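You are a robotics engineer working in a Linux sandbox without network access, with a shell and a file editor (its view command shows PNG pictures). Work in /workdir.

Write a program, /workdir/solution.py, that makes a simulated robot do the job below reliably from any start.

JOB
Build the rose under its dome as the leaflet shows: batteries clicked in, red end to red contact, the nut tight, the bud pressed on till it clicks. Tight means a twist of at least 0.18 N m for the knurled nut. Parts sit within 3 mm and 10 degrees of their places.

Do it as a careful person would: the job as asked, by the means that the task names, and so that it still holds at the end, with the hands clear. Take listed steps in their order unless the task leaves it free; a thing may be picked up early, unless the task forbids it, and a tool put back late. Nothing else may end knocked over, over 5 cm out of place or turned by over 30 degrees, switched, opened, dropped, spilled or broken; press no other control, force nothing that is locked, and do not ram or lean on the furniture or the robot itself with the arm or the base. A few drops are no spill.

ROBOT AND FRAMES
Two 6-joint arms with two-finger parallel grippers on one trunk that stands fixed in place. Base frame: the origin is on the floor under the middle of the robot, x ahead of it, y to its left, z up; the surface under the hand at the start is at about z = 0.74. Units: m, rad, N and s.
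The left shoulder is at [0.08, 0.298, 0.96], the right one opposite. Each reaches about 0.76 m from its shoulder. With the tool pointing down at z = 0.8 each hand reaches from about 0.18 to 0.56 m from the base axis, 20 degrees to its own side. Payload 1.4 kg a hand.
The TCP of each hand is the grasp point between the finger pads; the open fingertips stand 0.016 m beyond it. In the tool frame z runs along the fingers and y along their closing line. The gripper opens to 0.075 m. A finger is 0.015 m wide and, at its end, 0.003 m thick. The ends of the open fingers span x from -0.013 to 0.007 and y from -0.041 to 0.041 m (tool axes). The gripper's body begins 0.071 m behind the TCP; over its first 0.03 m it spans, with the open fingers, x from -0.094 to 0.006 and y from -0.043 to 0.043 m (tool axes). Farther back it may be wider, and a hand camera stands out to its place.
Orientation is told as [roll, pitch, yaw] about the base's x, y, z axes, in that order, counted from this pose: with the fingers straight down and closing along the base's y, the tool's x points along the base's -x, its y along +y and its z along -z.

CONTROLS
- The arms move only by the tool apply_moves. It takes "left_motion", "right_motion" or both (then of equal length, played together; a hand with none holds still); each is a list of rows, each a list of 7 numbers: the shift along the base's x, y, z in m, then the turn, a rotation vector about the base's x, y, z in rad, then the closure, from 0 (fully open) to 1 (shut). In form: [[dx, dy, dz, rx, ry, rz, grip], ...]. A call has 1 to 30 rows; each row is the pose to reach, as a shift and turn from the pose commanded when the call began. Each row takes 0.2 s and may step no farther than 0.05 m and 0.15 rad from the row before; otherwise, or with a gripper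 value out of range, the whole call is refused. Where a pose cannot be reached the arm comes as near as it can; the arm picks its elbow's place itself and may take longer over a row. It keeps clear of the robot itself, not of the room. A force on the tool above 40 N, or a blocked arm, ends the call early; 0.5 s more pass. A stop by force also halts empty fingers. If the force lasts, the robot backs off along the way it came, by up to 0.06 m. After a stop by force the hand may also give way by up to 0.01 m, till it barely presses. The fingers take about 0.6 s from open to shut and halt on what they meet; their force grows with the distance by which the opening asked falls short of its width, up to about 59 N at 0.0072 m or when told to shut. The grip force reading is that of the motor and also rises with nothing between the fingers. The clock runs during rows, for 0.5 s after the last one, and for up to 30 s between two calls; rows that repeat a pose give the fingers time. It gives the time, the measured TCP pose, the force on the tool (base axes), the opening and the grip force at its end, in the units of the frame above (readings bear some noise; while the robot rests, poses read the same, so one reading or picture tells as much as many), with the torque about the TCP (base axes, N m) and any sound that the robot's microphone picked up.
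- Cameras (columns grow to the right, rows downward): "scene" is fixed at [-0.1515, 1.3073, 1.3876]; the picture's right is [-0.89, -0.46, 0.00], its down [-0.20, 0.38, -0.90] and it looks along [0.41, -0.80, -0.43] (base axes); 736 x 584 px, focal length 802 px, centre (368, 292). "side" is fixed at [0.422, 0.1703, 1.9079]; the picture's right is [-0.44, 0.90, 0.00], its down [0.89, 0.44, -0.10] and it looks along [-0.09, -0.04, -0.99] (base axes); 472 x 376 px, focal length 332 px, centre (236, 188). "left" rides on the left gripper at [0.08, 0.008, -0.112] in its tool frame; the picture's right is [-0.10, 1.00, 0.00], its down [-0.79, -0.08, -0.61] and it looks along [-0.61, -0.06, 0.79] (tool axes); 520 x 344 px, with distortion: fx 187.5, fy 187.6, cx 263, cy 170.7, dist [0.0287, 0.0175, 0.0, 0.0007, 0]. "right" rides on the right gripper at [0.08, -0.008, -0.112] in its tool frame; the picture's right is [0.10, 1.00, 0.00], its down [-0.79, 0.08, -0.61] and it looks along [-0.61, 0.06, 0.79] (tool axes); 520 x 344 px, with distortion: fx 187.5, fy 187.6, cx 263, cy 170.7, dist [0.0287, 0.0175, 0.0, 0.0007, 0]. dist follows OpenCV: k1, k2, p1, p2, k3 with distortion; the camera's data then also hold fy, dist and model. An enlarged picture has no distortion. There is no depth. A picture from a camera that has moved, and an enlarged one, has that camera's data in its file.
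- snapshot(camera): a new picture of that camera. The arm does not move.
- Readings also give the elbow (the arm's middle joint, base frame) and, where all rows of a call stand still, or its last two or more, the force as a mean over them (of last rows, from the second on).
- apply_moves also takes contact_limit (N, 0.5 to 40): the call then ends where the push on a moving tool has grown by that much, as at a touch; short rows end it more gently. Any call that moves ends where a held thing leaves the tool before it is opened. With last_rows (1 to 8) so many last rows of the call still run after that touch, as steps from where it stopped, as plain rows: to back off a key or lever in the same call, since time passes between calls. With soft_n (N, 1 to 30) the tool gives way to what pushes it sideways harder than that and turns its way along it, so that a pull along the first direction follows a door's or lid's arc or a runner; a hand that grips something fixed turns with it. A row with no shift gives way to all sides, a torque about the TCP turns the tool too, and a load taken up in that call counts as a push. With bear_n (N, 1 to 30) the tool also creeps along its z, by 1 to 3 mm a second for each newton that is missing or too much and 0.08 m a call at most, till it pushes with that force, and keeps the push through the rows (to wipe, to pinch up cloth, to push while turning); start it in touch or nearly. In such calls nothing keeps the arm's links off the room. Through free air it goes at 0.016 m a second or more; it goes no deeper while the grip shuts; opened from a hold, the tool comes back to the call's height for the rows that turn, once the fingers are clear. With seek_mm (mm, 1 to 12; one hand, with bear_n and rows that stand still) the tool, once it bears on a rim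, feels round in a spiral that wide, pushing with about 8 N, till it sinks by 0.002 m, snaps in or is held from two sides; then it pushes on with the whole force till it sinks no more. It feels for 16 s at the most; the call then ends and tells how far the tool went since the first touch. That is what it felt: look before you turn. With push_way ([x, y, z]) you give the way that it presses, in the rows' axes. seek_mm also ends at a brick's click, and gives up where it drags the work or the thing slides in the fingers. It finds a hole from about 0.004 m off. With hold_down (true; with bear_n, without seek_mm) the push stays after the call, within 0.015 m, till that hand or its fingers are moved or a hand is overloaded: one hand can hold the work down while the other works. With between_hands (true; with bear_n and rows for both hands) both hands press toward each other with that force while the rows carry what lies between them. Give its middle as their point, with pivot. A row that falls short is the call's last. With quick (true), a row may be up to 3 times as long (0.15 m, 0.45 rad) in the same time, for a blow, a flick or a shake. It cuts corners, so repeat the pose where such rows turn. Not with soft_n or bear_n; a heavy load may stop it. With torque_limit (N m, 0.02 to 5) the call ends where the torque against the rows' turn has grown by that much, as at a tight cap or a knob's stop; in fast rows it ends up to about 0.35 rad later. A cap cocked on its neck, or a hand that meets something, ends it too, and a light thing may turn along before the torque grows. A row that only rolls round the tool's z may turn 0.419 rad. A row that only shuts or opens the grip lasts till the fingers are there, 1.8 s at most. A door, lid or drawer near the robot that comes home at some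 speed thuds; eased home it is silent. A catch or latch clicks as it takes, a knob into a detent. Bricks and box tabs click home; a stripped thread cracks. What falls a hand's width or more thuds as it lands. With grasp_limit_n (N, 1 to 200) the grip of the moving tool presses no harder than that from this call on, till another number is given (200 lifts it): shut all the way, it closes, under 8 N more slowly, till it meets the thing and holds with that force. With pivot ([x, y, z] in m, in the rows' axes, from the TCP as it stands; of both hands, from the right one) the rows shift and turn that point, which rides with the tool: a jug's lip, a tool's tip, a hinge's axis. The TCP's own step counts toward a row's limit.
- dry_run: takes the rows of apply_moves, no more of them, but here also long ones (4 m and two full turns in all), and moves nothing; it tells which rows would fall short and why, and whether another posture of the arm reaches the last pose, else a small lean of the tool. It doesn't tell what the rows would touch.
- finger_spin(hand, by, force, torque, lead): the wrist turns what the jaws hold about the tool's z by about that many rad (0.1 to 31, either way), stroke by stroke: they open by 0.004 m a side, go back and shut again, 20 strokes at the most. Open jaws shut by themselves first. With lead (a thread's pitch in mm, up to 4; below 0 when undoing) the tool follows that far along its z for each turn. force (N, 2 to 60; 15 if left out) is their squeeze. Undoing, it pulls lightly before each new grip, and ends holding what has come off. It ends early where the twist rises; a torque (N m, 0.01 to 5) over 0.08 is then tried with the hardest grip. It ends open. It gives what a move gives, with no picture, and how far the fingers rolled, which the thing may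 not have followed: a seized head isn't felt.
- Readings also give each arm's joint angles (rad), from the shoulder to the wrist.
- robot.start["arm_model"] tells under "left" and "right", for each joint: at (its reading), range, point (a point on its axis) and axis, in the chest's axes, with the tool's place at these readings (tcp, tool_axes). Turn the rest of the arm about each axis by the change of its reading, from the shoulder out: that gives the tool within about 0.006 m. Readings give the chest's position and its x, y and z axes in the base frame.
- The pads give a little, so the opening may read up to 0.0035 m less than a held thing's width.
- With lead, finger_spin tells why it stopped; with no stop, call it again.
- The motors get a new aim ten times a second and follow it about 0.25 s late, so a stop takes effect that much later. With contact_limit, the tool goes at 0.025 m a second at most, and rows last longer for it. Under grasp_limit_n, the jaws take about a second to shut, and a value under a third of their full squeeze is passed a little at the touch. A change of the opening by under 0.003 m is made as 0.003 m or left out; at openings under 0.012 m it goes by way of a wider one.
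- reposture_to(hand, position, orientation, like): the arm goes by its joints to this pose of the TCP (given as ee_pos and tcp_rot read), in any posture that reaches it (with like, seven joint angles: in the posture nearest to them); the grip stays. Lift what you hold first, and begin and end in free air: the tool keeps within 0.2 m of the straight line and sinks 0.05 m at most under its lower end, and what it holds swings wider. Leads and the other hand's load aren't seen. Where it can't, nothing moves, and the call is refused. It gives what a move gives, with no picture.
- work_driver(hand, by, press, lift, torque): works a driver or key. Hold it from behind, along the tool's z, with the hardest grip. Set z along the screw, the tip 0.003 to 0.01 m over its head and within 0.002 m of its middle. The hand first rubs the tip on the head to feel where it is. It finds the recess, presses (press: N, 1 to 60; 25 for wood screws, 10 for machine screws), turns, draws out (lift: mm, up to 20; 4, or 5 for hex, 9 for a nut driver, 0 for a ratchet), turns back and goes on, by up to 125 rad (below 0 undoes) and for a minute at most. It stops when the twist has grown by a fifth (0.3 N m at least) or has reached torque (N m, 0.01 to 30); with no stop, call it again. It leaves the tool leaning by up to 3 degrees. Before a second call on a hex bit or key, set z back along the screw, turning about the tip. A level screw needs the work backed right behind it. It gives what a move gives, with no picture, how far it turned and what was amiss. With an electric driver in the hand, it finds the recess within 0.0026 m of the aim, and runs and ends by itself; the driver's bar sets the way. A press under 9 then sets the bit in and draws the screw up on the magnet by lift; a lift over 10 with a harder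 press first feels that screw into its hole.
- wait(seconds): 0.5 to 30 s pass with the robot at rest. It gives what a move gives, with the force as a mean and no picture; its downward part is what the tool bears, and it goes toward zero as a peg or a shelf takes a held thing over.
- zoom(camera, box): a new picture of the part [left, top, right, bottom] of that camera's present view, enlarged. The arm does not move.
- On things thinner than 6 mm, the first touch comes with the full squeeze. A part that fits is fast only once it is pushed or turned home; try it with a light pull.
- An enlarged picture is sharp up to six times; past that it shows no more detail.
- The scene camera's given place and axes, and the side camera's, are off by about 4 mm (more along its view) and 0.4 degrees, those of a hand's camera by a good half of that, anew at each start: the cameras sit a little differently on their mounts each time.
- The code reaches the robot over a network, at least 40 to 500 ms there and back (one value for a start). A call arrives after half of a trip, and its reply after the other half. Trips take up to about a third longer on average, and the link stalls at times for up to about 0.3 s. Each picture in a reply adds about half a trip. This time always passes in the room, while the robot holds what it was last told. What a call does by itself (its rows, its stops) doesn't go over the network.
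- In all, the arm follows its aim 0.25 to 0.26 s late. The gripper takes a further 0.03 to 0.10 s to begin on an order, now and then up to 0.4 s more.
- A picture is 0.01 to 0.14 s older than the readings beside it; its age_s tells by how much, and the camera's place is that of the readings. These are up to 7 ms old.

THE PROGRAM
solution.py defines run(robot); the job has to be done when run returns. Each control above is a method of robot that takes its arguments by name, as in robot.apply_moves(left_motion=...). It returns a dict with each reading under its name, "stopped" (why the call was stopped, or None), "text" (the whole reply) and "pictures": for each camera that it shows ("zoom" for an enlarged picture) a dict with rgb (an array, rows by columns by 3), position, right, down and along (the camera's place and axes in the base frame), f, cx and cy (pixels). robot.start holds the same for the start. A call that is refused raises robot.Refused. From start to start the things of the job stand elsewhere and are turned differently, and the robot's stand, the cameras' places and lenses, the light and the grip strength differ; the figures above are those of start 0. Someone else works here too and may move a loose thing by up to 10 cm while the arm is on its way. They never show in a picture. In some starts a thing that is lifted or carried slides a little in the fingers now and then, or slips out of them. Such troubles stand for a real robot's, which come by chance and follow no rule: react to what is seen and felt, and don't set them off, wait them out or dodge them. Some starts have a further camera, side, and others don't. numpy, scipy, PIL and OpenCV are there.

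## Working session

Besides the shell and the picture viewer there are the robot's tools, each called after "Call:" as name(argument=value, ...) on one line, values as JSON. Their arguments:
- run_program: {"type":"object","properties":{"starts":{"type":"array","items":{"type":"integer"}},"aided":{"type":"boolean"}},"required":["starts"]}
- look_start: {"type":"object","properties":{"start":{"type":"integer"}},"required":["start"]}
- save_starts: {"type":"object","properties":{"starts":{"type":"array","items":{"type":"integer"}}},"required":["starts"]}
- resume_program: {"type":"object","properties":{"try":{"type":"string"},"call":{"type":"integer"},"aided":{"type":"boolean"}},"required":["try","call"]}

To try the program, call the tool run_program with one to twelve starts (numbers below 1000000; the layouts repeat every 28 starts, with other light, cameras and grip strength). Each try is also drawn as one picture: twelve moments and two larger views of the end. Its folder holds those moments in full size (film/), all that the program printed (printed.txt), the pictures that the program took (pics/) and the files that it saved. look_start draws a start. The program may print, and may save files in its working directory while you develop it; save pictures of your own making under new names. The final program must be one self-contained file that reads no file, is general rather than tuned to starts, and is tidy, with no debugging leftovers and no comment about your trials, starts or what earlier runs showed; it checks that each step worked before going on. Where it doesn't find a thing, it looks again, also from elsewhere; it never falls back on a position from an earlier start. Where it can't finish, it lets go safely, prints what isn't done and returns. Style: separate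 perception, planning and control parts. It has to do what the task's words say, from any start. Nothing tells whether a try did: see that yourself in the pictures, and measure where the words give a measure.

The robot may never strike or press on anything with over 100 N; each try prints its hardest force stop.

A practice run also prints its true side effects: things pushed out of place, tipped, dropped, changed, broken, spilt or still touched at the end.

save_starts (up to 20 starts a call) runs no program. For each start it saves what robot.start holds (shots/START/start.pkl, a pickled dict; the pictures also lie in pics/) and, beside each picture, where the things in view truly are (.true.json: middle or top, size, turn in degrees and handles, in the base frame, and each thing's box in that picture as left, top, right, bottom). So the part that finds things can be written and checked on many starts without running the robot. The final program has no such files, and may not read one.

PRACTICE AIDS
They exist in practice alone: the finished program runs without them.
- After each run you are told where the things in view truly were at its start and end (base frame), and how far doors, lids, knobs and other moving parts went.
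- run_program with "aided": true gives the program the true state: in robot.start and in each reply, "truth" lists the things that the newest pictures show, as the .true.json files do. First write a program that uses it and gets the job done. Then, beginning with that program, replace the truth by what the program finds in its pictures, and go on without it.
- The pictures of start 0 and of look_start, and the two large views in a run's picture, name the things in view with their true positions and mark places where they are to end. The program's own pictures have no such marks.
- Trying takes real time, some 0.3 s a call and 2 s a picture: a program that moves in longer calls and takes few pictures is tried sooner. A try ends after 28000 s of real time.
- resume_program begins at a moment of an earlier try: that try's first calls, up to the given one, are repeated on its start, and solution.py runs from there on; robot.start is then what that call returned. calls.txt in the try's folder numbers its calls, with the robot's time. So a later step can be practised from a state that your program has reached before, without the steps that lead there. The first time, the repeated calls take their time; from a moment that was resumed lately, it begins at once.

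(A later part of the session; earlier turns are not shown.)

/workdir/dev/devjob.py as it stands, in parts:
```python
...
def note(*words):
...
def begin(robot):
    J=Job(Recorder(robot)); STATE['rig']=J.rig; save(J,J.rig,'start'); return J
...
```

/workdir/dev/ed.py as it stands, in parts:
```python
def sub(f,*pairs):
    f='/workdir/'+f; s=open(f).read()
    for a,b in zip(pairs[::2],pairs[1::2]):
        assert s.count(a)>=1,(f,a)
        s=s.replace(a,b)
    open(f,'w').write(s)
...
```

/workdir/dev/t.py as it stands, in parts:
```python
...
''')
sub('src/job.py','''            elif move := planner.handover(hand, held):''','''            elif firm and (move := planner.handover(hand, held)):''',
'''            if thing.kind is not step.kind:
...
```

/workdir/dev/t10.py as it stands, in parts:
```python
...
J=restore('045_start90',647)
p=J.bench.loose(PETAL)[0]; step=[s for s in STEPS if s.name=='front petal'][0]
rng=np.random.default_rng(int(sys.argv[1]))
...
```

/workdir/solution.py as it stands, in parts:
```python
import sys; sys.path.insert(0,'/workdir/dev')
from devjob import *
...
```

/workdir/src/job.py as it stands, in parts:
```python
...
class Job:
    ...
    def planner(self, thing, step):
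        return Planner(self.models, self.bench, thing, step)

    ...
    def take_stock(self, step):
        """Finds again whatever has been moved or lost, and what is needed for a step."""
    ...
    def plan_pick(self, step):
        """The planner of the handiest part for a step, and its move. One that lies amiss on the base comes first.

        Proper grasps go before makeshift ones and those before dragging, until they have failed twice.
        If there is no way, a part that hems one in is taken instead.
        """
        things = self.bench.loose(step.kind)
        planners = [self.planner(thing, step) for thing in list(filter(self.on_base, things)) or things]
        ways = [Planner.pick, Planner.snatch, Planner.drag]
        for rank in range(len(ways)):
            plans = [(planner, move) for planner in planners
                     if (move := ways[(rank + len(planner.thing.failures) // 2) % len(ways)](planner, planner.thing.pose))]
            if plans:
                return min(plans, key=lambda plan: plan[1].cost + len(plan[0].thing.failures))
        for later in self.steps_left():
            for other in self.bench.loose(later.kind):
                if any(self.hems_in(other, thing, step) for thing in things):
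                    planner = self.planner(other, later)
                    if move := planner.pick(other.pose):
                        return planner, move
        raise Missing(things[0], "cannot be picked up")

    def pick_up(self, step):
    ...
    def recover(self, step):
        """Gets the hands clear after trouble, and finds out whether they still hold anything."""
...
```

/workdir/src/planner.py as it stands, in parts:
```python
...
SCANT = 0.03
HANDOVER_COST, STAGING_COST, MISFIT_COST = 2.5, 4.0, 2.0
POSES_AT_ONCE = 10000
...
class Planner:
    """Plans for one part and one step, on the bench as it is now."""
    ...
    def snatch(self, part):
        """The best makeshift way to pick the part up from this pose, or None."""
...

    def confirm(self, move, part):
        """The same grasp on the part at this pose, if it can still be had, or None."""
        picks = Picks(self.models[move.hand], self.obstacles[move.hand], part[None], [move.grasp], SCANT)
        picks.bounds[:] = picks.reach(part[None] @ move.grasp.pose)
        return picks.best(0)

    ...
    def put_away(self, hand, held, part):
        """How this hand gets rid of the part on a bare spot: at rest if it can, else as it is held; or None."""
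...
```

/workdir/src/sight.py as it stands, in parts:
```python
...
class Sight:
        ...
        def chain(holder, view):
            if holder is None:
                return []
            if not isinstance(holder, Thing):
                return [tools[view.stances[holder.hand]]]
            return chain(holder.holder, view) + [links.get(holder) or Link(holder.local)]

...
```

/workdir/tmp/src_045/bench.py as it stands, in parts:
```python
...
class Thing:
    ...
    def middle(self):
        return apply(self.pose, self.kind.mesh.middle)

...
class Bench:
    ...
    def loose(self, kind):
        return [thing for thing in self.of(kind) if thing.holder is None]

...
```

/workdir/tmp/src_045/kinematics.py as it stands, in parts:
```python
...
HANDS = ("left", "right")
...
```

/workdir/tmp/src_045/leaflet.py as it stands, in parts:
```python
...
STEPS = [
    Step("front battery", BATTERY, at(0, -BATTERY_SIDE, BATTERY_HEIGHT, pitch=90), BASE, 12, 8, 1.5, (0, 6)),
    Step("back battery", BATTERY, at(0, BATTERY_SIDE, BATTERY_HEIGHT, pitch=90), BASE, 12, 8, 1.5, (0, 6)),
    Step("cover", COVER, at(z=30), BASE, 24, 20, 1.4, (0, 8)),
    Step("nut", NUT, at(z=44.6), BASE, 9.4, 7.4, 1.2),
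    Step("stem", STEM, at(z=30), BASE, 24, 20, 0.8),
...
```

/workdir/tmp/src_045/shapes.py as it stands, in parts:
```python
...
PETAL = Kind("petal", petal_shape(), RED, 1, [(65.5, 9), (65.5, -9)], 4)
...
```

View /workdir/tmp/a.jpg

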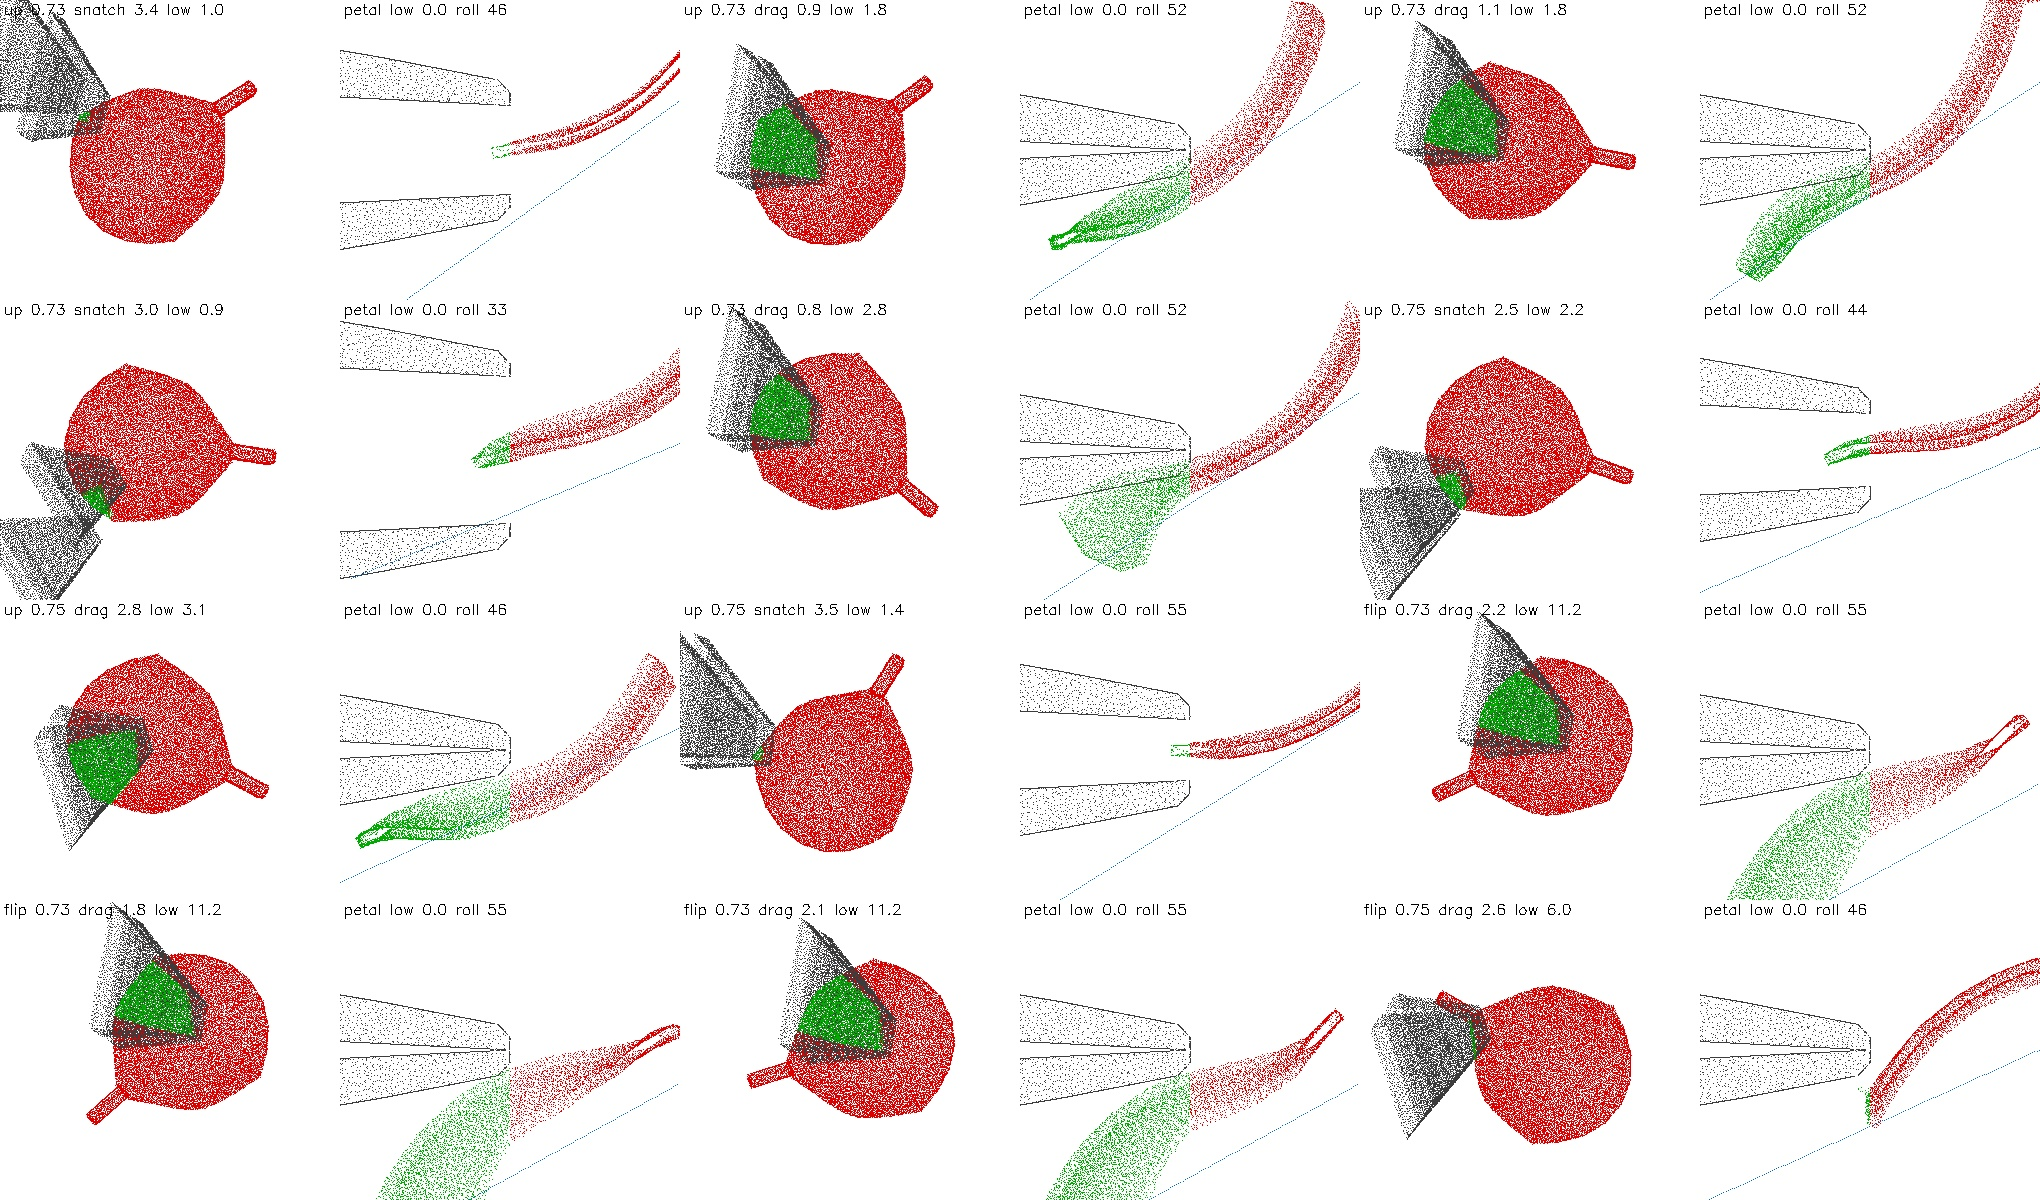

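```bash
cd /workdir && python3 - <<'E'
import sys; sys.path.insert(0,'dev')
from ed import *
sub('src/planner.py','HANDOVER_COST, STAGING_COST, MISFIT_COST = 2.5, 4.0, 2.0','HANDOVER_COST, STAGING_COST, MISFIT_COST, DRAG_COST = 2.5, 4.0, 2.0, 1.5',
'''    def confirm(self, move, part):''','''    def make_do(self, part):
        """A makeshift pinch, or a drag if that is much the surer; or None."""
        pinch = self.snatch(part)
        drag = pinch and pinch.cost > DRAG_COST + 0.8 and self.drag(part)
        return drag if drag and drag.cost + DRAG_COST < pinch.cost else pinch

    def confirm(self, move, part):''')
sub('src/job.py','ways = [Planner.pick, Planner.snatch, Planner.drag]','ways = [Planner.pick, Planner.make_do, Planner.drag]')
E
sed -i 's/        pinch = self.snatch(part)/        snatch = self.snatch(part)/; s/drag = pinch and pinch.cost > DRAG_COST + 0.8/drag = snatch and snatch.cost > DRAG_COST + 0.8/; s/DRAG_COST < pinch.cost else pinch/DRAG_COST < snatch.cost else snatch/' src/planner.py
grep -n "def make_do" -A6 src/planner.py; grep -n "def loose" -A4 src/bench.py
cat > dev/far.py <<'E'
import sys; sys.path.insert(0,'/workdir/dev')
from devjob import *
def run(robot):
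    J=begin(robot); step=[s for s in STEPS if s.name=='front petal'][0]
    reach=lambda t:min(np.linalg.norm((t.middle-m.chain.foot)[:2]) for m in J.models.values())
    plain=J.bench.loose
    J.bench.loose=lambda kind:[t for t in plain(kind) if kind is not PETAL or reach(t)>.6 and not t.stages and t.middle[0]>.62]
    tries=0; troubled=False
    while tries<14 and any(reach(t)>.69 or t.failures or tries for t in J.bench.loose(PETAL)):
        try:
            if troubled: J.recover(step)
            J.take_stock(step)
            if not any(map(J.hands.load,HANDS)): J.pick_up(step)
            held=next(filter(None,map(J.hands.load,HANDS))); print('got',held.kind.name,held.middle.round(3),'t=%.0f'%J.rig.time); J.put_away(step); troubled=False
        except Trouble as e:
            print(e); note('TROUBLE',str(e)); J.strays+=[e.thing] if isinstance(e,Missing) else []; troubled=True
        tries+=1
    print('left far:',[t.middle.round(3) for t in J.bench.loose(PETAL)])
E
cp dev/far.py solution.py
```

```text
360:    def make_do(self, part):
361-        """A makeshift pinch, or a drag if that is much the surer; or None."""
362-        snatch = self.snatch(part)
363-        drag = snatch and snatch.cost > DRAG_COST + 0.8 and self.drag(part)
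364-        return drag if drag and drag.cost + DRAG_COST < snatch.cost else snatch
365-
366-    def confirm(self, move, part):
89:    def loose(self, kind):
90-        return [thing for thing in self.of(kind) if thing.holder is None]
91-
92-    def without(self, *things):
93-        return Bench([thing for thing in self.things if thing not in things], self.corners)
```

Call:
run_program(starts=[90,118,146,97,123,111,87,103])

```text
start 90: the program ran to its end; ended at 588 s after 343 calls; force stops 0; side effects: none; picture: runs/046_start90/film.png
truly, at the start (base frame, m): dome base middle [0.482, -0.109, 0.767], turned -82.0 degrees; battery cover middle [0.343, -0.411, 0.747], turned -113.0 degrees; rose stem middle [0.484, 0.027, 0.799], turned -85.0 degrees; rose leaf middle [0.286, 0.209, 0.745], turned 109.0 degrees; rose leaf middle [0.356, 0.324, 0.745], turned -21.0 degrees; rose leaf middle [0.274, 0.017, 0.745], turned 73.0 degrees; rose calyx middle [0.359, 0.218, 0.761], turned 84.0 degrees; outer petal middle [0.769, 0.154, 0.744], turned -177.0 degrees; outer petal middle [0.727, 0.262, 0.744], turned -156.0 degrees; outer petal middle [0.75, 0.027, 0.744], turned 132.0 degrees; outer petal middle [0.535, -0.205, 0.744], turned -59.0 degrees; large petal ring middle [0.596, 0.051, 0.76], turned 103.0 degrees; small petal ring middle [0.569, 0.326, 0.757], turned 41.0 degrees; clear dome middle [0.497, -0.452, 0.831], turned 178.0 degrees; battery middle [0.338, -0.136, 0.747], turned 22.0 degrees; battery middle [0.511, -0.348, 0.747], turned 48.0 degrees
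truly, at the end (base frame, m): dome base middle [0.482, -0.109, 0.767], turned -82.0 degrees; battery cover middle [0.343, -0.411, 0.747], turned -113.0 degrees; rose stem middle [0.484, 0.027, 0.799], turned -85.0 degrees; rose leaf middle [0.286, 0.209, 0.745], turned 109.0 degrees; rose leaf middle [0.356, 0.324, 0.745], turned -21.0 degrees; rose leaf middle [0.274, 0.017, 0.745], turned 73.0 degrees; rose calyx middle [0.359, 0.218, 0.761], turned 84.0 degrees; outer petal middle [0.33, -0.062, 0.744], turned 128.0 degrees; outer petal middle [0.377, -0.183, 0.744], turned 84.0 degrees; outer petal middle [0.903, 0.126, 0.744], turned -166.0 degrees; outer petal middle [0.535, -0.205, 0.744], turned -59.0 degrees; large petal ring middle [0.596, 0.051, 0.76], turned 103.0 degrees; small petal ring middle [0.569, 0.326, 0.757], turned 41.0 degrees; clear dome middle [0.497, -0.452, 0.831], turned 178.0 degrees; battery middle [0.338, -0.136, 0.747], turned 22.0 degrees; battery middle [0.511, -0.348, 0.747], turned 48.0 degrees
the petal is not where it was
got petal [0.721 0.166 0.781] t=198
got petal [0.724 0.26  0.775] t=221
the petal cannot be picked up
the petal cannot be picked up
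the petal is not where it was
the petal cannot be picked up
the fingers missed the petal
the petal is not where it was
the petal cannot be picked up
the petal cannot be picked up
the petal cannot be picked up
the petal cannot be picked up
the petal cannot be picked up
left far: [array([0.904, 0.128, 0.744])]

start 118: the program ran to its end; ended at 687 s after 333 calls; force stops 0; side effects: none; picture: runs/046_start118/film.png
truly, at the start (base frame, m): dome base middle [0.482, -0.108, 0.767], turned -82.0 degrees; battery cover middle [0.343, -0.411, 0.747], turned -113.0 degrees; rose stem middle [0.484, 0.027, 0.799], turned -85.0 degrees; rose leaf middle [0.286, 0.209, 0.745], turned 109.0 degrees; rose leaf middle [0.356, 0.324, 0.745], turned -21.0 degrees; rose leaf middle [0.274, 0.017, 0.745], turned 73.0 degrees; rose calyx middle [0.359, 0.218, 0.761], turned 84.0 degrees; outer petal middle [0.769, 0.155, 0.744], turned -177.0 degrees; outer petal middle [0.727, 0.262, 0.744], turned -156.0 degrees; outer petal middle [0.75, 0.027, 0.744], turned 132.0 degrees; outer petal middle [0.536, -0.205, 0.744], turned -59.0 degrees; large petal ring middle [0.596, 0.051, 0.76], turned 103.0 degrees; small petal ring middle [0.569, 0.326, 0.757], turned 41.0 degrees; clear dome middle [0.497, -0.452, 0.831], turned 178.0 degrees; battery middle [0.338, -0.136, 0.747], turned 22.0 degrees; battery middle [0.512, -0.348, 0.747], turned 48.0 degrees
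truly, at the end (base frame, m): dome base middle [0.482, -0.108, 0.767], turned -82.0 degrees; battery cover middle [0.343, -0.411, 0.747], turned -113.0 degrees; rose stem middle [0.484, 0.027, 0.799], turned -85.0 degrees; rose leaf middle [0.286, 0.209, 0.745], turned 109.0 degrees; rose leaf middle [0.356, 0.324, 0.745], turned -21.0 degrees; rose leaf middle [0.274, 0.017, 0.745], turned 73.0 degrees; rose calyx middle [0.359, 0.218, 0.761], turned 84.0 degrees; outer petal middle [0.39, -0.043, 0.744], turned -172.0 degrees; outer petal middle [0.314, -0.071, 0.744], turned 69.0 degrees; outer petal middle [0.303, -0.19, 0.744], turned 85.0 degrees; outer petal middle [0.536, -0.205, 0.744], turned -59.0 degrees; large petal ring middle [0.596, 0.051, 0.76], turned 103.0 degrees; small petal ring middle [0.569, 0.326, 0.757], turned 41.0 degrees; clear dome middle [0.497, -0.452, 0.831], turned 178.0 degrees; battery middle [0.338, -0.136, 0.747], turned 22.0 degrees; battery middle [0.512, -0.348, 0.747], turned 48.0 degrees
the petal is not where it was
got petal [0.729 0.253 0.78 ] t=219
got petal [0.737 0.135 0.779] t=249
the petal is not where it was
the petal cannot be picked up
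the petal is not where it was
the petal is not where it was
the petal is not where it was
got petal [0.713 0.115 0.778] t=674
left far: []

start 146: the program ran to its end; ended at 331 s after 220 calls; force stops 0; side effects: none; picture: runs/046_start146/film.png
truly, at the start (base frame, m): dome base middle [0.482, -0.109, 0.767], turned -82.0 degrees; battery cover middle [0.343, -0.411, 0.747], turned -113.0 degrees; rose stem middle [0.484, 0.027, 0.799], turned -85.0 degrees; rose leaf middle [0.286, 0.209, 0.745], turned 109.0 degrees; rose leaf middle [0.356, 0.324, 0.745], turned -21.0 degrees; rose leaf middle [0.274, 0.017, 0.745], turned 73.0 degrees; rose calyx middle [0.359, 0.218, 0.761], turned 84.0 degrees; outer petal middle [0.769, 0.154, 0.744], turned -177.0 degrees; outer petal middle [0.727, 0.262, 0.744], turned -156.0 degrees; outer petal middle [0.75, 0.027, 0.744], turned 132.0 degrees; outer petal middle [0.535, -0.205, 0.744], turned -59.0 degrees; large petal ring middle [0.596, 0.051, 0.76], turned 103.0 degrees; small petal ring middle [0.569, 0.326, 0.757], turned 41.0 degrees; clear dome middle [0.497, -0.452, 0.831], turned 178.0 degrees; battery middle [0.338, -0.136, 0.747], turned 22.0 degrees; battery middle [0.511, -0.348, 0.747], turned 48.0 degrees
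truly, at the end (base frame, m): dome base middle [0.482, -0.109, 0.767], turned -82.0 degrees; battery cover middle [0.343, -0.411, 0.747], turned -113.0 degrees; rose stem middle [0.484, 0.027, 0.799], turned -85.0 degrees; rose leaf middle [0.286, 0.209, 0.745], turned 109.0 degrees; rose leaf middle [0.356, 0.324, 0.745], turned -21.0 degrees; rose leaf middle [0.274, 0.017, 0.745], turned 73.0 degrees; rose calyx middle [0.359, 0.218, 0.761], turned 84.0 degrees; outer petal middle [0.44, -0.219, 0.744], turned -172.0 degrees; outer petal middle [0.452, 0.335, 0.744], turned 137.0 degrees; outer petal middle [0.381, -0.053, 0.744], turned -167.0 degrees; outer petal middle [0.535, -0.205, 0.744], turned -59.0 degrees; large petal ring middle [0.596, 0.051, 0.76], turned 103.0 degrees; small petal ring middle [0.569, 0.326, 0.757], turned 41.0 degrees; clear dome middle [0.497, -0.452, 0.831], turned 178.0 degrees; battery middle [0.338, -0.136, 0.747], turned 22.0 degrees; battery middle [0.511, -0.348, 0.747], turned 48.0 degrees
got petal [0.725 0.268 0.776] t=122
got petal [0.723 0.142 0.776] t=143
the petal is not where it was
the petal cannot be picked up
got petal [0.733 0.045 0.777] t=322
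left far: []

start 97: the program ran to its end; ended at 138 s after 125 calls; force stops 0; side effects: none; picture: runs/046_start97/film.png
truly, at the start (base frame, m): dome base middle [0.476, -0.084, 0.767], turned -90.0 degrees; battery cover middle [0.347, -0.423, 0.747], turned 16.0 degrees; rose stem middle [0.488, 0.035, 0.799], turned -90.0 degrees; rose leaf middle [0.338, 0.344, 0.745], turned 71.0 degrees; rose leaf middle [0.341, -0.118, 0.745], turned -32.0 degrees; rose leaf middle [0.269, 0.025, 0.745], turned -96.0 degrees; rose calyx middle [0.28, 0.179, 0.75], turned 37.0 degrees; outer petal middle [0.619, 0.083, 0.744], turned -1.0 degrees; outer petal middle [0.763, 0.192, 0.744], turned 131.0 degrees; outer petal middle [0.598, 0.225, 0.744], turned 71.0 degrees; outer petal middle [0.52, 0.314, 0.744], turned 88.0 degrees; large petal ring middle [0.633, 0.166, 0.76], turned -116.0 degrees; small petal ring middle [0.444, 0.147, 0.757], turned 16.0 degrees; clear dome middle [0.558, -0.465, 0.831], turned 141.0 degrees; battery middle [0.591, -0.312, 0.747], turned -85.0 degrees; battery middle [0.477, -0.217, 0.747], turned -2.0 degrees
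truly, at the end (base frame, m): dome base middle [0.476, -0.084, 0.767], turned -90.0 degrees; battery cover middle [0.347, -0.423, 0.747], turned 16.0 degrees; rose stem middle [0.488, 0.035, 0.799], turned -90.0 degrees; rose leaf middle [0.338, 0.344, 0.745], turned 71.0 degrees; rose leaf middle [0.341, -0.118, 0.745], turned -32.0 degrees; rose leaf middle [0.269, 0.025, 0.745], turned -96.0 degrees; rose calyx middle [0.28, 0.179, 0.75], turned 37.0 degrees; outer petal middle [0.619, 0.083, 0.744], turned -1.0 degrees; outer petal middle [0.343, -0.046, 0.744], turned 96.0 degrees; outer petal middle [0.598, 0.225, 0.744], turned 71.0 degrees; outer petal middle [0.52, 0.314, 0.744], turned 88.0 degrees; large petal ring middle [0.633, 0.166, 0.76], turned -116.0 degrees; small petal ring middle [0.444, 0.147, 0.757], turned 16.0 degrees; clear dome middle [0.558, -0.465, 0.831], turned 141.0 degrees; battery middle [0.591, -0.312, 0.747], turned -85.0 degrees; battery middle [0.477, -0.217, 0.747], turned -2.0 degrees
got petal [0.734 0.199 0.78 ] t=128
left far: []

start 123: the program ran to its end; ended at 109 s after 115 calls; force stops 0; side effects: none; picture: runs/046_start123/film.png
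truly, at the start (base frame, m): dome base middle [0.465, -0.126, 0.767], turned 4.0 degrees; battery cover middle [0.342, -0.435, 0.747], turned 102.0 degrees; rose stem middle [0.488, 0.035, 0.799], turned -90.0 degrees; rose leaf middle [0.322, 0.075, 0.757], turned -97.0 degrees; rose leaf middle [0.268, 0.176, 0.75], turned -9.0 degrees; rose leaf middle [0.325, -0.048, 0.745], turned -9.0 degrees; rose calyx middle [0.412, 0.075, 0.752], turned -130.0 degrees; outer petal middle [0.594, 0.388, 0.744], turned -43.0 degrees; outer petal middle [0.785, 0.286, 0.744], turned -130.0 degrees; outer petal middle [0.603, 0.021, 0.744], turned -43.0 degrees; outer petal middle [0.625, -0.298, 0.744], turned 105.0 degrees; large petal ring middle [0.423, 0.338, 0.76], turned 112.0 degrees; small petal ring middle [0.624, 0.173, 0.757], turned 85.0 degrees; clear dome middle [0.498, -0.384, 0.831], turned 6.0 degrees; battery middle [0.44, 0.005, 0.747], turned 94.0 degrees; battery middle [0.629, -0.158, 0.747], turned -157.0 degrees
truly, at the end (base frame, m): dome base middle [0.465, -0.126, 0.767], turned 4.0 degrees; battery cover middle [0.342, -0.435, 0.747], turned 102.0 degrees; rose stem middle [0.488, 0.035, 0.799], turned -90.0 degrees; rose leaf middle [0.322, 0.075, 0.757], turned -97.0 degrees; rose leaf middle [0.268, 0.176, 0.75], turned -9.0 degrees; rose leaf middle [0.325, -0.048, 0.745], turned -9.0 degrees; rose calyx middle [0.412, 0.075, 0.752], turned -130.0 degrees; outer petal middle [0.594, 0.388, 0.744], turned -43.0 degrees; outer petal middle [0.286, -0.165, 0.744], turned 165.0 degrees; outer petal middle [0.603, 0.021, 0.744], turned -43.0 degrees; outer petal middle [0.625, -0.298, 0.744], turned 105.0 degrees; large petal ring middle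 [0.423, 0.338, 0.76], turned 112.0 degrees; small petal ring middle [0.624, 0.173, 0.757], turned 85.0 degrees; clear dome middle [0.498, -0.384, 0.831], turned 6.0 degrees; battery middle [0.44, 0.005, 0.747], turned 94.0 degrees; battery middle [0.629, -0.158, 0.747], turned -157.0 degrees
got petal [0.787 0.287 0.774] t=99
left far: []

start 111: the program ran to its end; ended at 127 s after 114 calls; force stops 0; side effects: none; picture: runs/046_start111/film.png
truly, at the start (base frame, m): dome base middle [0.472, -0.209, 0.767], turned 164.0 degrees; battery cover middle [0.373, -0.514, 0.747], turned -125.0 degrees; rose stem middle [0.498, -0.047, 0.799], turned -97.0 degrees; rose leaf middle [0.272, 0.189, 0.745], turned 120.0 degrees; rose leaf middle [0.288, -0.148, 0.745], turned 105.0 degrees; rose leaf middle [0.413, -0.048, 0.752], turned 5.0 degrees; rose calyx middle [0.311, 0.022, 0.761], turned 172.0 degrees; outer petal middle [0.752, 0.124, 0.744], turned 155.0 degrees; outer petal middle [0.434, 0.278, 0.744], turned -34.0 degrees; outer petal middle [0.293, 0.258, 0.744], turned 0.0 degrees; outer petal middle [0.557, -0.331, 0.744], turned -44.0 degrees; large petal ring middle [0.603, 0.241, 0.76], turned 179.0 degrees; small petal ring middle [0.329, -0.235, 0.757], turned -62.0 degrees; clear dome middle [0.574, -0.525, 0.831], turned 115.0 degrees; battery middle [0.462, -0.375, 0.747], turned -152.0 degrees; battery middle [0.274, -0.303, 0.747], turned -99.0 degrees
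truly, at the end (base frame, m): dome base middle [0.472, -0.209, 0.767], turned 164.0 degrees; battery cover middle [0.373, -0.514, 0.747], turned -125.0 degrees; rose stem middle [0.498, -0.047, 0.799], turned -97.0 degrees; rose leaf middle [0.272, 0.189, 0.745], turned 120.0 degrees; rose leaf middle [0.288, -0.148, 0.745], turned 105.0 degrees; rose leaf middle [0.413, -0.048, 0.752], turned 5.0 degrees; rose calyx middle [0.311, 0.022, 0.761], turned 172.0 degrees; outer petal middle [0.515, 0.248, 0.744], turned 175.0 degrees; outer petal middle [0.434, 0.278, 0.744], turned -34.0 degrees; outer petal middle [0.293, 0.258, 0.744], turned 0.0 degrees; outer petal middle [0.557, -0.331, 0.744], turned -44.0 degrees; large petal ring middle [0.603, 0.241, 0.76], turned 179.0 degrees; small petal ring middle [0.329, -0.235, 0.757], turned -62.0 degrees; clear dome middle [0.574, -0.525, 0.831], turned 115.0 degrees; battery middle [0.462, -0.375, 0.747], turned -152.0 degrees; battery middle [0.274, -0.303, 0.747], turned -99.0 degrees
got petal [0.751 0.128 0.778] t=117
left far: []

start 87: the program ran to its end; ended at 137 s after 129 calls; force stops 0; side effects: none; picture: runs/046_start87/film.png
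truly, at the start (base frame, m): dome base middle [0.598, -0.074, 0.767], turned 26.0 degrees; battery cover middle [0.438, -0.398, 0.747], turned 121.0 degrees; rose stem middle [0.538, 0.085, 0.799], turned -90.0 degrees; rose leaf middle [0.374, 0.003, 0.745], turned -7.0 degrees; rose leaf middle [0.344, 0.051, 0.745], turned -27.0 degrees; rose leaf middle [0.439, 0.207, 0.757], turned -83.0 degrees; rose calyx middle [0.449, 0.088, 0.761], turned -126.0 degrees; outer petal middle [0.625, 0.436, 0.744], turned -61.0 degrees; outer petal middle [0.491, 0.421, 0.744], turned -147.0 degrees; outer petal middle [0.661, 0.225, 0.744], turned -70.0 degrees; outer petal middle [0.717, 0.041, 0.744], turned 139.0 degrees; large petal ring middle [0.719, 0.283, 0.76], turned 57.0 degrees; small petal ring middle [0.386, 0.377, 0.757], turned -147.0 degrees; clear dome middle [0.602, -0.335, 0.831], turned 95.0 degrees; battery middle [0.327, -0.069, 0.747], turned 91.0 degrees; battery middle [0.323, -0.344, 0.747], turned -75.0 degrees
truly, at the end (base frame, m): dome base middle [0.598, -0.074, 0.767], turned 26.0 degrees; battery cover middle [0.438, -0.398, 0.747], turned 121.0 degrees; rose stem middle [0.538, 0.085, 0.799], turned -90.0 degrees; rose leaf middle [0.374, 0.003, 0.745], turned -7.0 degrees; rose leaf middle [0.344, 0.051, 0.745], turned -27.0 degrees; rose leaf middle [0.439, 0.207, 0.757], turned -83.0 degrees; rose calyx middle [0.449, 0.088, 0.761], turned -126.0 degrees; outer petal middle [0.625, 0.436, 0.744], turned -61.0 degrees; outer petal middle [0.491, 0.421, 0.744], turned -147.0 degrees; outer petal middle [0.407, -0.077, 0.744], turned 10.0 degrees; outer petal middle [0.422, -0.139, 0.744], turned 75.0 degrees; large petal ring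 middle [0.719, 0.283, 0.76], turned 57.0 degrees; small petal ring middle [0.386, 0.377, 0.757], turned -147.0 degrees; clear dome middle [0.602, -0.335, 0.831], turned 95.0 degrees; battery middle [0.327, -0.069, 0.747], turned 91.0 degrees; battery middle [0.323, -0.344, 0.747], turned -75.0 degrees
got petal [0.663 0.224 0.781] t=104
got petal [0.715 0.038 0.773] t=127
left far: []

start 103: the program ran to its end; ended at 556 s after 333 calls; force stops 0; side effects: none; picture: runs/046_start103/film.png
truly, at the start (base frame, m): dome base middle [0.461, -0.204, 0.767], turned -93.0 degrees; battery cover middle [0.374, -0.516, 0.747], turned 12.0 degrees; rose stem middle [0.485, -0.081, 0.799], turned -85.0 degrees; rose leaf middle [0.285, -0.147, 0.745], turned -168.0 degrees; rose leaf middle [0.433, 0.073, 0.749], turned 93.0 degrees; rose leaf middle [0.621, -0.053, 0.745], turned -95.0 degrees; rose calyx middle [0.644, 0.198, 0.75], turned -21.0 degrees; outer petal middle [0.71, 0.027, 0.744], turned 172.0 degrees; outer petal middle [0.704, 0.144, 0.744], turned -98.0 degrees; outer petal middle [0.567, 0.186, 0.744], turned 120.0 degrees; outer petal middle [0.516, -0.28, 0.744], turned -100.0 degrees; large petal ring middle [0.49, 0.112, 0.776], turned 101.0 degrees; small petal ring middle [0.509, 0.222, 0.757], turned 167.0 degrees; clear dome middle [0.571, -0.512, 0.831], turned 16.0 degrees; battery middle [0.617, -0.192, 0.747], turned 55.0 degrees; battery middle [0.458, -0.394, 0.747], turned -35.0 degrees
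truly, at the end (base frame, m): dome base middle [0.461, -0.204, 0.767], turned -93.0 degrees; battery cover middle [0.374, -0.516, 0.747], turned 12.0 degrees; rose stem middle [0.485, -0.081, 0.799], turned -85.0 degrees; rose leaf middle [0.285, -0.147, 0.745], turned -168.0 degrees; rose leaf middle [0.433, 0.073, 0.749], turned 93.0 degrees; rose leaf middle [0.621, -0.053, 0.745], turned -95.0 degrees; rose calyx middle [0.644, 0.198, 0.75], turned -21.0 degrees; outer petal middle [0.321, 0.311, 0.744], turned 129.0 degrees; outer petal middle [0.86, 0.216, 0.744], turned -8.0 degrees; outer petal middle [0.567, 0.186, 0.744], turned 120.0 degrees; outer petal middle [0.516, -0.28, 0.744], turned -100.0 degrees; large petal ring middle [0.49, 0.112, 0.776], turned 101.0 degrees; small petal ring middle [0.509, 0.222, 0.757], turned 167.0 degrees; clear dome middle [0.571, -0.512, 0.831], turned 16.0 degrees; battery middle [0.617, -0.192, 0.747], turned 55.0 degrees; battery middle [0.458, -0.394, 0.747], turned -35.0 degrees
the fingers missed the petal
got petal [0.704 0.022 0.774] t=164
the petal cannot be picked up
the petal cannot be picked up
the petal cannot be picked up
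the petal cannot be picked up
the petal cannot be picked up
the petal cannot be picked up
the petal cannot be picked up
the petal cannot be picked up
the petal cannot be picked up
the petal cannot be picked up
the petal cannot be picked up
the petal cannot be picked up
left far: [array([0.857, 0.215, 0.741])]
```

```bash
cd /workdir && cut -c1-150 runs/046_start103/notes.txt | head -40; echo; cut -c1-150 runs/046_start90/notes.txt | grep -v refit | head -90
```

```text
[103] PLAN front petal left 1.1 53.6 w 2.0 makeshift None
[106] before pick petal 0.87 d[-2.5 -0.1 -1.1 1deg] le/sc
[107] at grasp [1.1 2.1 0. ] elbow 1.15
[109] at grasp [-0.9 0.2 -0.3] elbow 1.14
[110] shut 0.0 18.0
[112] TROUBLE the fingers missed the petal
[113] moved petal 98.9 0.0
[132] refit petal 0.03
[132] refit calyx 0.62
[132] [0.6741 0.0029] [('petal', 0.15), ('petal', -0.0), ('petal', -0.01)]
[132] [0.8341 0.2109] [('petal', 0.72), ('petal', 0.61), ('petal', 0.18)]
[132] found petal 0.72 [857.6 215. 744.5] 5.3
[132] PLAN front petal left 1.3 52.4 w 2.2 makeshift None
[135] before pick petal 0.87 d[-1.9 -1.7 -1.4 1deg] le/sc
[136] at grasp [0.3 0.4 0.5] elbow 0.76
[137] shut 1.6 36.0
[140] hold petal 0.88 d[0.8 2.6 1.4 9deg] le/sc
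[145] TROUBLE the petal cannot be picked up
[163] refit petal 0.64
[163] TROUBLE the petal cannot be picked up
[180] refit petal 0.7
[180] TROUBLE the petal cannot be picked up
[197] refit petal 0.69
[197] TROUBLE the petal cannot be picked up
[214] refit petal 0.65
[214] TROUBLE the petal cannot be picked up
[231] refit petal 0.67
[231] TROUBLE the petal cannot be picked up
[248] refit petal 0.68
[248] TROUBLE the petal cannot be picked up
[265] refit petal 0.69
[265] TROUBLE the petal cannot be picked up
[282] refit petal 0.78
[282] TROUBLE the petal cannot be picked up
[299] refit petal 0.68
[299] TROUBLE the petal cannot be picked up
[316] refit petal 0.65
[316] TROUBLE the petal cannot be picked up
[333] refit petal 0.68
[333] TROUBLE the petal cannot be picked up

[102] PLAN front petal left 0.5 60.3 w 0.0 makeshift [-28.3 28.3 0. ]
[105] before pick petal 0.87 d[-0.4 -0.7 -2.1 0deg] le/si
[106] on it [0.5 -0.8 1.1 0deg]
[107] dragged [0.9 -2.7 1.6 1deg]
[110] before pick petal 0.87 d[2.4 -0.0 0.9 0deg] le/si
[110] PLAN front petal left 0.3 47.7 w 0.0 makeshift [-55.4 -23. 0. ]
[113] before pick petal 0.88 d[-1.0 0.1 -1.3 1deg] le/sc
[114] on it [-0.1 -0.5 -0.4 0deg]
[115] dragged [0.1 1.9 -3.0 0deg]
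[118] before pick petal 0.24 d[0.9 3.7 -0.7 13deg] le/sc
[118] TROUBLE the petal is not where it was
[137] [0.7064 0.1708] [('petal', 0.67), ('petal', 0.41), ('petal', 0.32)]
[137] found petal 0.67 [720. 167.5 744. ] 4.7
[137] PLAN front petal left 1.0 46.4 w 45.7 makeshift None
[140] before pick petal 0.89 d[-0.4 -0.3 -1.7 1deg] le/sc
[141] at grasp [ 0.7 -1.1 0.9] elbow 0.76
[142] shut 43.8 16.0
[145] hold petal 0.86 d[-0.5 0.1 -0.5 0deg] le/sc
[150] PLAN front petal left 2.1 54.5 w 4.6 makeshift None
[153] before pick petal 0.88 d[-0.1 -0.5 -0.5 1deg] le/sc
[154] at grasp [ 1.3 -0.9 1.3] elbow 0.75
[155] shut 2.6 56.9
[158] hold petal 0.88 d[0.2 -0.2 -1.5 7deg] le/sc
[163] TROUBLE the petal cannot be picked up
[182] TROUBLE the petal cannot be picked up
[199] PLAN front petal left 2.0 65.8 w 0.0 makeshift [ 0. 60. 0.]
[202] before pick petal 0.82 d[-1.1 -0.0 0.1 1deg] le/si
[203] on it [1.1 3.1 -0.9 0deg]
[204] dragged [-3.9 -5.4 -3.3 1deg]
[207] before pick petal 0.22 d[-4.0 0.8 4.5 12deg] le/si
[207] TROUBLE the petal is not where it was
[226] [0.7376 0.0354] [('petal', 0.64), ('petal', 0.58), ('petal', 0.44), ('petal', 0.42), ('petal', 0.37)]
[226] [0.7516 0.029 ] [('petal', 0.67), ('petal', 0.62), ('petal', 0.39)]
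[226] found petal 0.67 [752.1 28.8 743.9] 5.0
[226] TROUBLE the petal cannot be picked up
[243] PLAN front petal left 2.4 60.9 w 0.0 makeshift [-20. 0. 0.]
[246] before pick petal 0.84 d[-0.7 -0.6 -0.5 1deg] le/si
[247] on it [1.2 2.0 1.0 0deg]
[248] dragged [0.2 1.2 -0.6 1deg]
[251] before pick petal 0.86 d[0.9 0.9 -2.3 8deg] le/si
[251] PLAN front petal right 2.8 57.7 w 2.0 makeshift None
[255] before pick petal 0.87 d[-0.2 0.3 -1.0 0deg] ri/sc
[257] at grasp [ 0.7 -1. 1.1] elbow 0.74
[258] shut 0.0 32.2
[260] TROUBLE the fingers missed the petal
[261] PLAN front petal right 3.0 59.2 w 2.5 makeshift None
[264] before pick petal 0.08 d[-1.0 -1.3 0.7 4deg] ri/sc
[264] TROUBLE the petal is not where it was
[283] [0.8683 0.1209] [('petal', 0.73), ('petal', 0.48), ('petal', 0.47), ('petal', 0.47), ('petal', 0.43)]
[283] found petal 0.73 [897.9 125.9 745.3] 5.8
[283] TROUBLE the petal cannot be picked up
[298] TROUBLE the petal cannot be picked up
[313] TROUBLE the petal cannot be picked up
[328] TROUBLE the petal cannot be picked up
[343] TROUBLE the petal cannot be picked up
```

```bash
cd /workdir && cut -c1-150 runs/046_start118/notes.txt | grep -v "refit\|('petal" | head -90; echo;  cut -c1-150 runs/046_start146/notes.txt | grep -v "refit\|('petal" | tail -32
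```

```text
[102] PLAN front petal left 0.4 53.1 w 0.0 makeshift [-55.4 -23. 0. ]
[105] before pick petal 0.87 d[0.1 -1.2 -1.2 1deg] le/sc
[106] on it [-0.5 -0.3 0.3 0deg]
[107] dragged [-2.0 0.0 -2.0 0deg]
[110] before pick petal 0.41 d[3.9 -1.5 -1.7 9deg] le/sc
[110] TROUBLE the petal is not where it was
[129] found petal 0.81 [734.9 136.9 744.2] 5.5
[129] PLAN front petal left 0.9 44.7 w 45.2 makeshift None
[132] before pick petal 0.88 d[0.4 -0.4 -1.9 0deg] le/sc
[133] at grasp [-0.5 0. 0.1] elbow 0.69
[134] shut 43.7 16.6
[137] hold petal 0.89 d[-0.7 -0.1 -1.0 1deg] le/sc
[142] PLAN front petal left 1.4 58.5 w 2.0 makeshift None
[145] before pick petal 0.87 d[0.0 0.1 0.3 1deg] le/si
[146] at grasp [-0.1 0.9 -0.6] elbow 0.81
[147] shut 0.9 50.0
[150] hold petal 0.90 d[2.6 -0.1 1.6 2deg] le/si
[155] PLAN front petal left 1.7 62.7 w 0.0 makeshift [-23. 55.4 0. ]
[159] before pick petal 0.84 d[0.4 1.0 -0.5 2deg] le/si
[160] on it [0.5 1.3 0.2 0deg]
[161] dragged [-2.9 -1.6 -3.6 1deg]
[164] before pick petal 0.26 d[-0.5 0.6 1.5 10deg] le/si
[164] TROUBLE the petal is not where it was
[183] found petal 0.74 [751.3 19.4 743.9] 4.4
[183] TROUBLE the petal cannot be picked up
[200] PLAN front petal left 1.5 62.7 w 0.0 makeshift [ 7.7 18.5 0. ]
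[203] before pick petal 0.87 d[0.5 0.5 -1.4 0deg] le/si
[204] on it [0.5 0.8 0.2 0deg]
[205] dragged [-1.6 1.2 -5.1 1deg]
[208] before pick petal 0.87 d[0.2 -2.8 2.3 1deg] le/si
[208] PLAN front petal left 1.7 62.9 w 0.0 makeshift [ 7.7 18.5 0. ]
[211] before pick petal 0.86 d[-0.1 -0.5 -1.4 0deg] le/si
[212] on it [0.6 2.7 0.3 0deg]
[213] dragged [-1.9 -0.3 -4.1 1deg]
[216] before pick petal 0.84 d[-0.8 -2.4 -1.7 9deg] le/si
[216] PLAN front petal left 2.2 61.1 w 0.0 makeshift [ 0. 60. 0.]
[219] before pick petal 0.85 d[0.6 -1.1 -1.3 1deg] le/si
[220] on it [0.9 1.2 0.9 0deg]
[221] dragged [-2.3 -1.1 -3.5 1deg]
[224] before pick petal 0.13 d[-0.3 -0.4 1.8 7deg] le/si
[224] TROUBLE the petal is not where it was
[243] found petal 0.74 [760.2 22.2 744. ] 4.2
[243] PLAN front petal left 1.7 62.7 w 0.0 makeshift [ 7.7 18.5 0. ]
[246] before pick petal 0.86 d[0.3 0.9 -1.6 2deg] le/si
[247] on it [-0.3 1.2 -0.5 0deg]
[248] dragged [-3.0 -4.5 -3.8 1deg]
[251] before pick petal 0.86 d[-2.0 -2.9 1.2 9deg] le/si
[251] PLAN front petal left 2.7 62.8 w 0.0 makeshift [ 0. 60. 0.]
[254] before pick petal 0.86 d[0.1 -1.0 -1.8 0deg] le/si
[255] on it [0.2 0.8 0.9 0deg]
[256] dragged [-2.4 -0.5 -3.2 1deg]
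[259] before pick petal 0.15 d[1.8 -0.2 -0.2 8deg] le/si
[259] TROUBLE the petal is not where it was
[278] found petal 0.66 [763.3 39. 744. ] 5.6
[278] PLAN front petal left 0.9 62.8 w 0.0 makeshift [ 0. 40. 0.]
[281] before pick petal 0.84 d[0.3 0.7 -1.8 1deg] le/si
[282] on it [-0.1 0.5 0.3 0deg]
[283] dragged [-0.9 -0.0 -1.3 0deg]
[286] before pick petal 0.56 d[1.0 -6.7 -3.6 21deg] le/si
[286] PLAN front petal left 0.8 63.3 w 0.0 makeshift [-23. 55.4 0. ]
[289] before pick petal 0.86 d[-1.4 -1.6 -3.0 7deg] le/si
[290] on it [1.0 2.4 0.9 0deg]
[291] dragged [-0.6 -2.0 -1.1 1deg]
[294] before pick petal 0.42 d[0.1 -0.4 1.6 8deg] le/si
[294] TROUBLE the petal is not where it was
[313] found petal 0.80 [751.7 77.5 744.2] 5.8
[313] PLAN front petal left 0.4 57.0 w 0.0 makeshift [-42.4 42.4 0. ]
[316] before pick petal 0.87 d[-0.2 -0.8 -1.0 0deg] le/sc
[317] on it [0.3 1.5 0.2 0deg]
[318] dragged [0.1 0.9 -0.6 0deg]
[321] before pick petal 0.86 d[2.0 -4.1 -1.1 3deg] le/sc
[321] PLAN front petal left 0.9 47.7 w 45.3 makeshift None
[324] before pick petal 0.87 d[0.7 -0.7 -1.6 0deg] le/sc
[325] at grasp [ 0.4 1.9 -0.2] elbow 0.83
[326] shut 43.3 15.5
[329] hold petal 0.87 d[-0.7 0.1 -0.4 2deg] le/sc

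[107] dragged [2.3 4.5 3.1 1deg]
[110] before pick petal 0.85 d[10.0 6.0 -1.9 9deg] le/sc
[110] PLAN front petal left 0.9 44.7 w 45.3 makeshift None
[113] before pick petal 0.86 d[0.2 1.6 -2.9 1deg] le/sc
[114] at grasp [0.4 0.2 0. ] elbow 0.73
[115] shut 43.9 16.1
[118] hold petal 0.87 d[0.4 0.6 -0.5 4deg] le/sc
[123] PLAN front petal left 1.5 58.5 w 2.0 makeshift None
[126] before pick petal 0.86 d[0.8 1.1 -1.4 1deg] le/sc
[127] at grasp [ 0.3 1.2 -0.1] elbow 0.89
[128] shut 1.3 35.2
[131] hold petal 0.89 d[-0.2 1.4 1.2 4deg] le/sc
[136] moved stem 26.5 13.6
[154] PLAN front petal left 1.5 62.7 w 0.0 makeshift [ 0. 60. 0.]
[157] before pick petal 0.82 d[0.3 0.8 -3.6 1deg] le/si
[158] on it [0.3 1.4 0.7 0deg]
[159] dragged [-1.5 -3.8 0.4 1deg]
[162] before pick petal 0.13 d[0.3 -3.9 1.9 6deg] le/sc
[162] TROUBLE the petal is not where it was
[181] found petal 0.66 [746.2 29.6 744.3] 3.8
[181] TROUBLE the petal cannot be picked up
[198] found petal 0.74 [746.8 29.8 743.9] 5.2
[198] PLAN front petal left 2.9 60.7 w 0.0 makeshift [-28.3 28.3 0. ]
[201] before pick petal 0.81 d[-0.8 0.1 -2.8 1deg] le/si
[202] on it [0.2 0.1 0.5 0deg]
[203] dragged [-2.3 -0.7 -3.2 1deg]
[206] before pick petal 0.82 d[5.9 -0.7 -0.9 13deg] le/sc
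[206] PLAN front petal right 1.7 58.6 w 2.1 makeshift None
[210] before pick petal 0.88 d[-0.3 -0.8 -1.9 0deg] ri/si
[212] at grasp [-0.3 0.4 1.5] elbow 0.70
[213] shut 2.3 34.2
[216] hold petal 0.88 d[-0.5 0.3 0.2 2deg] ri/si
```

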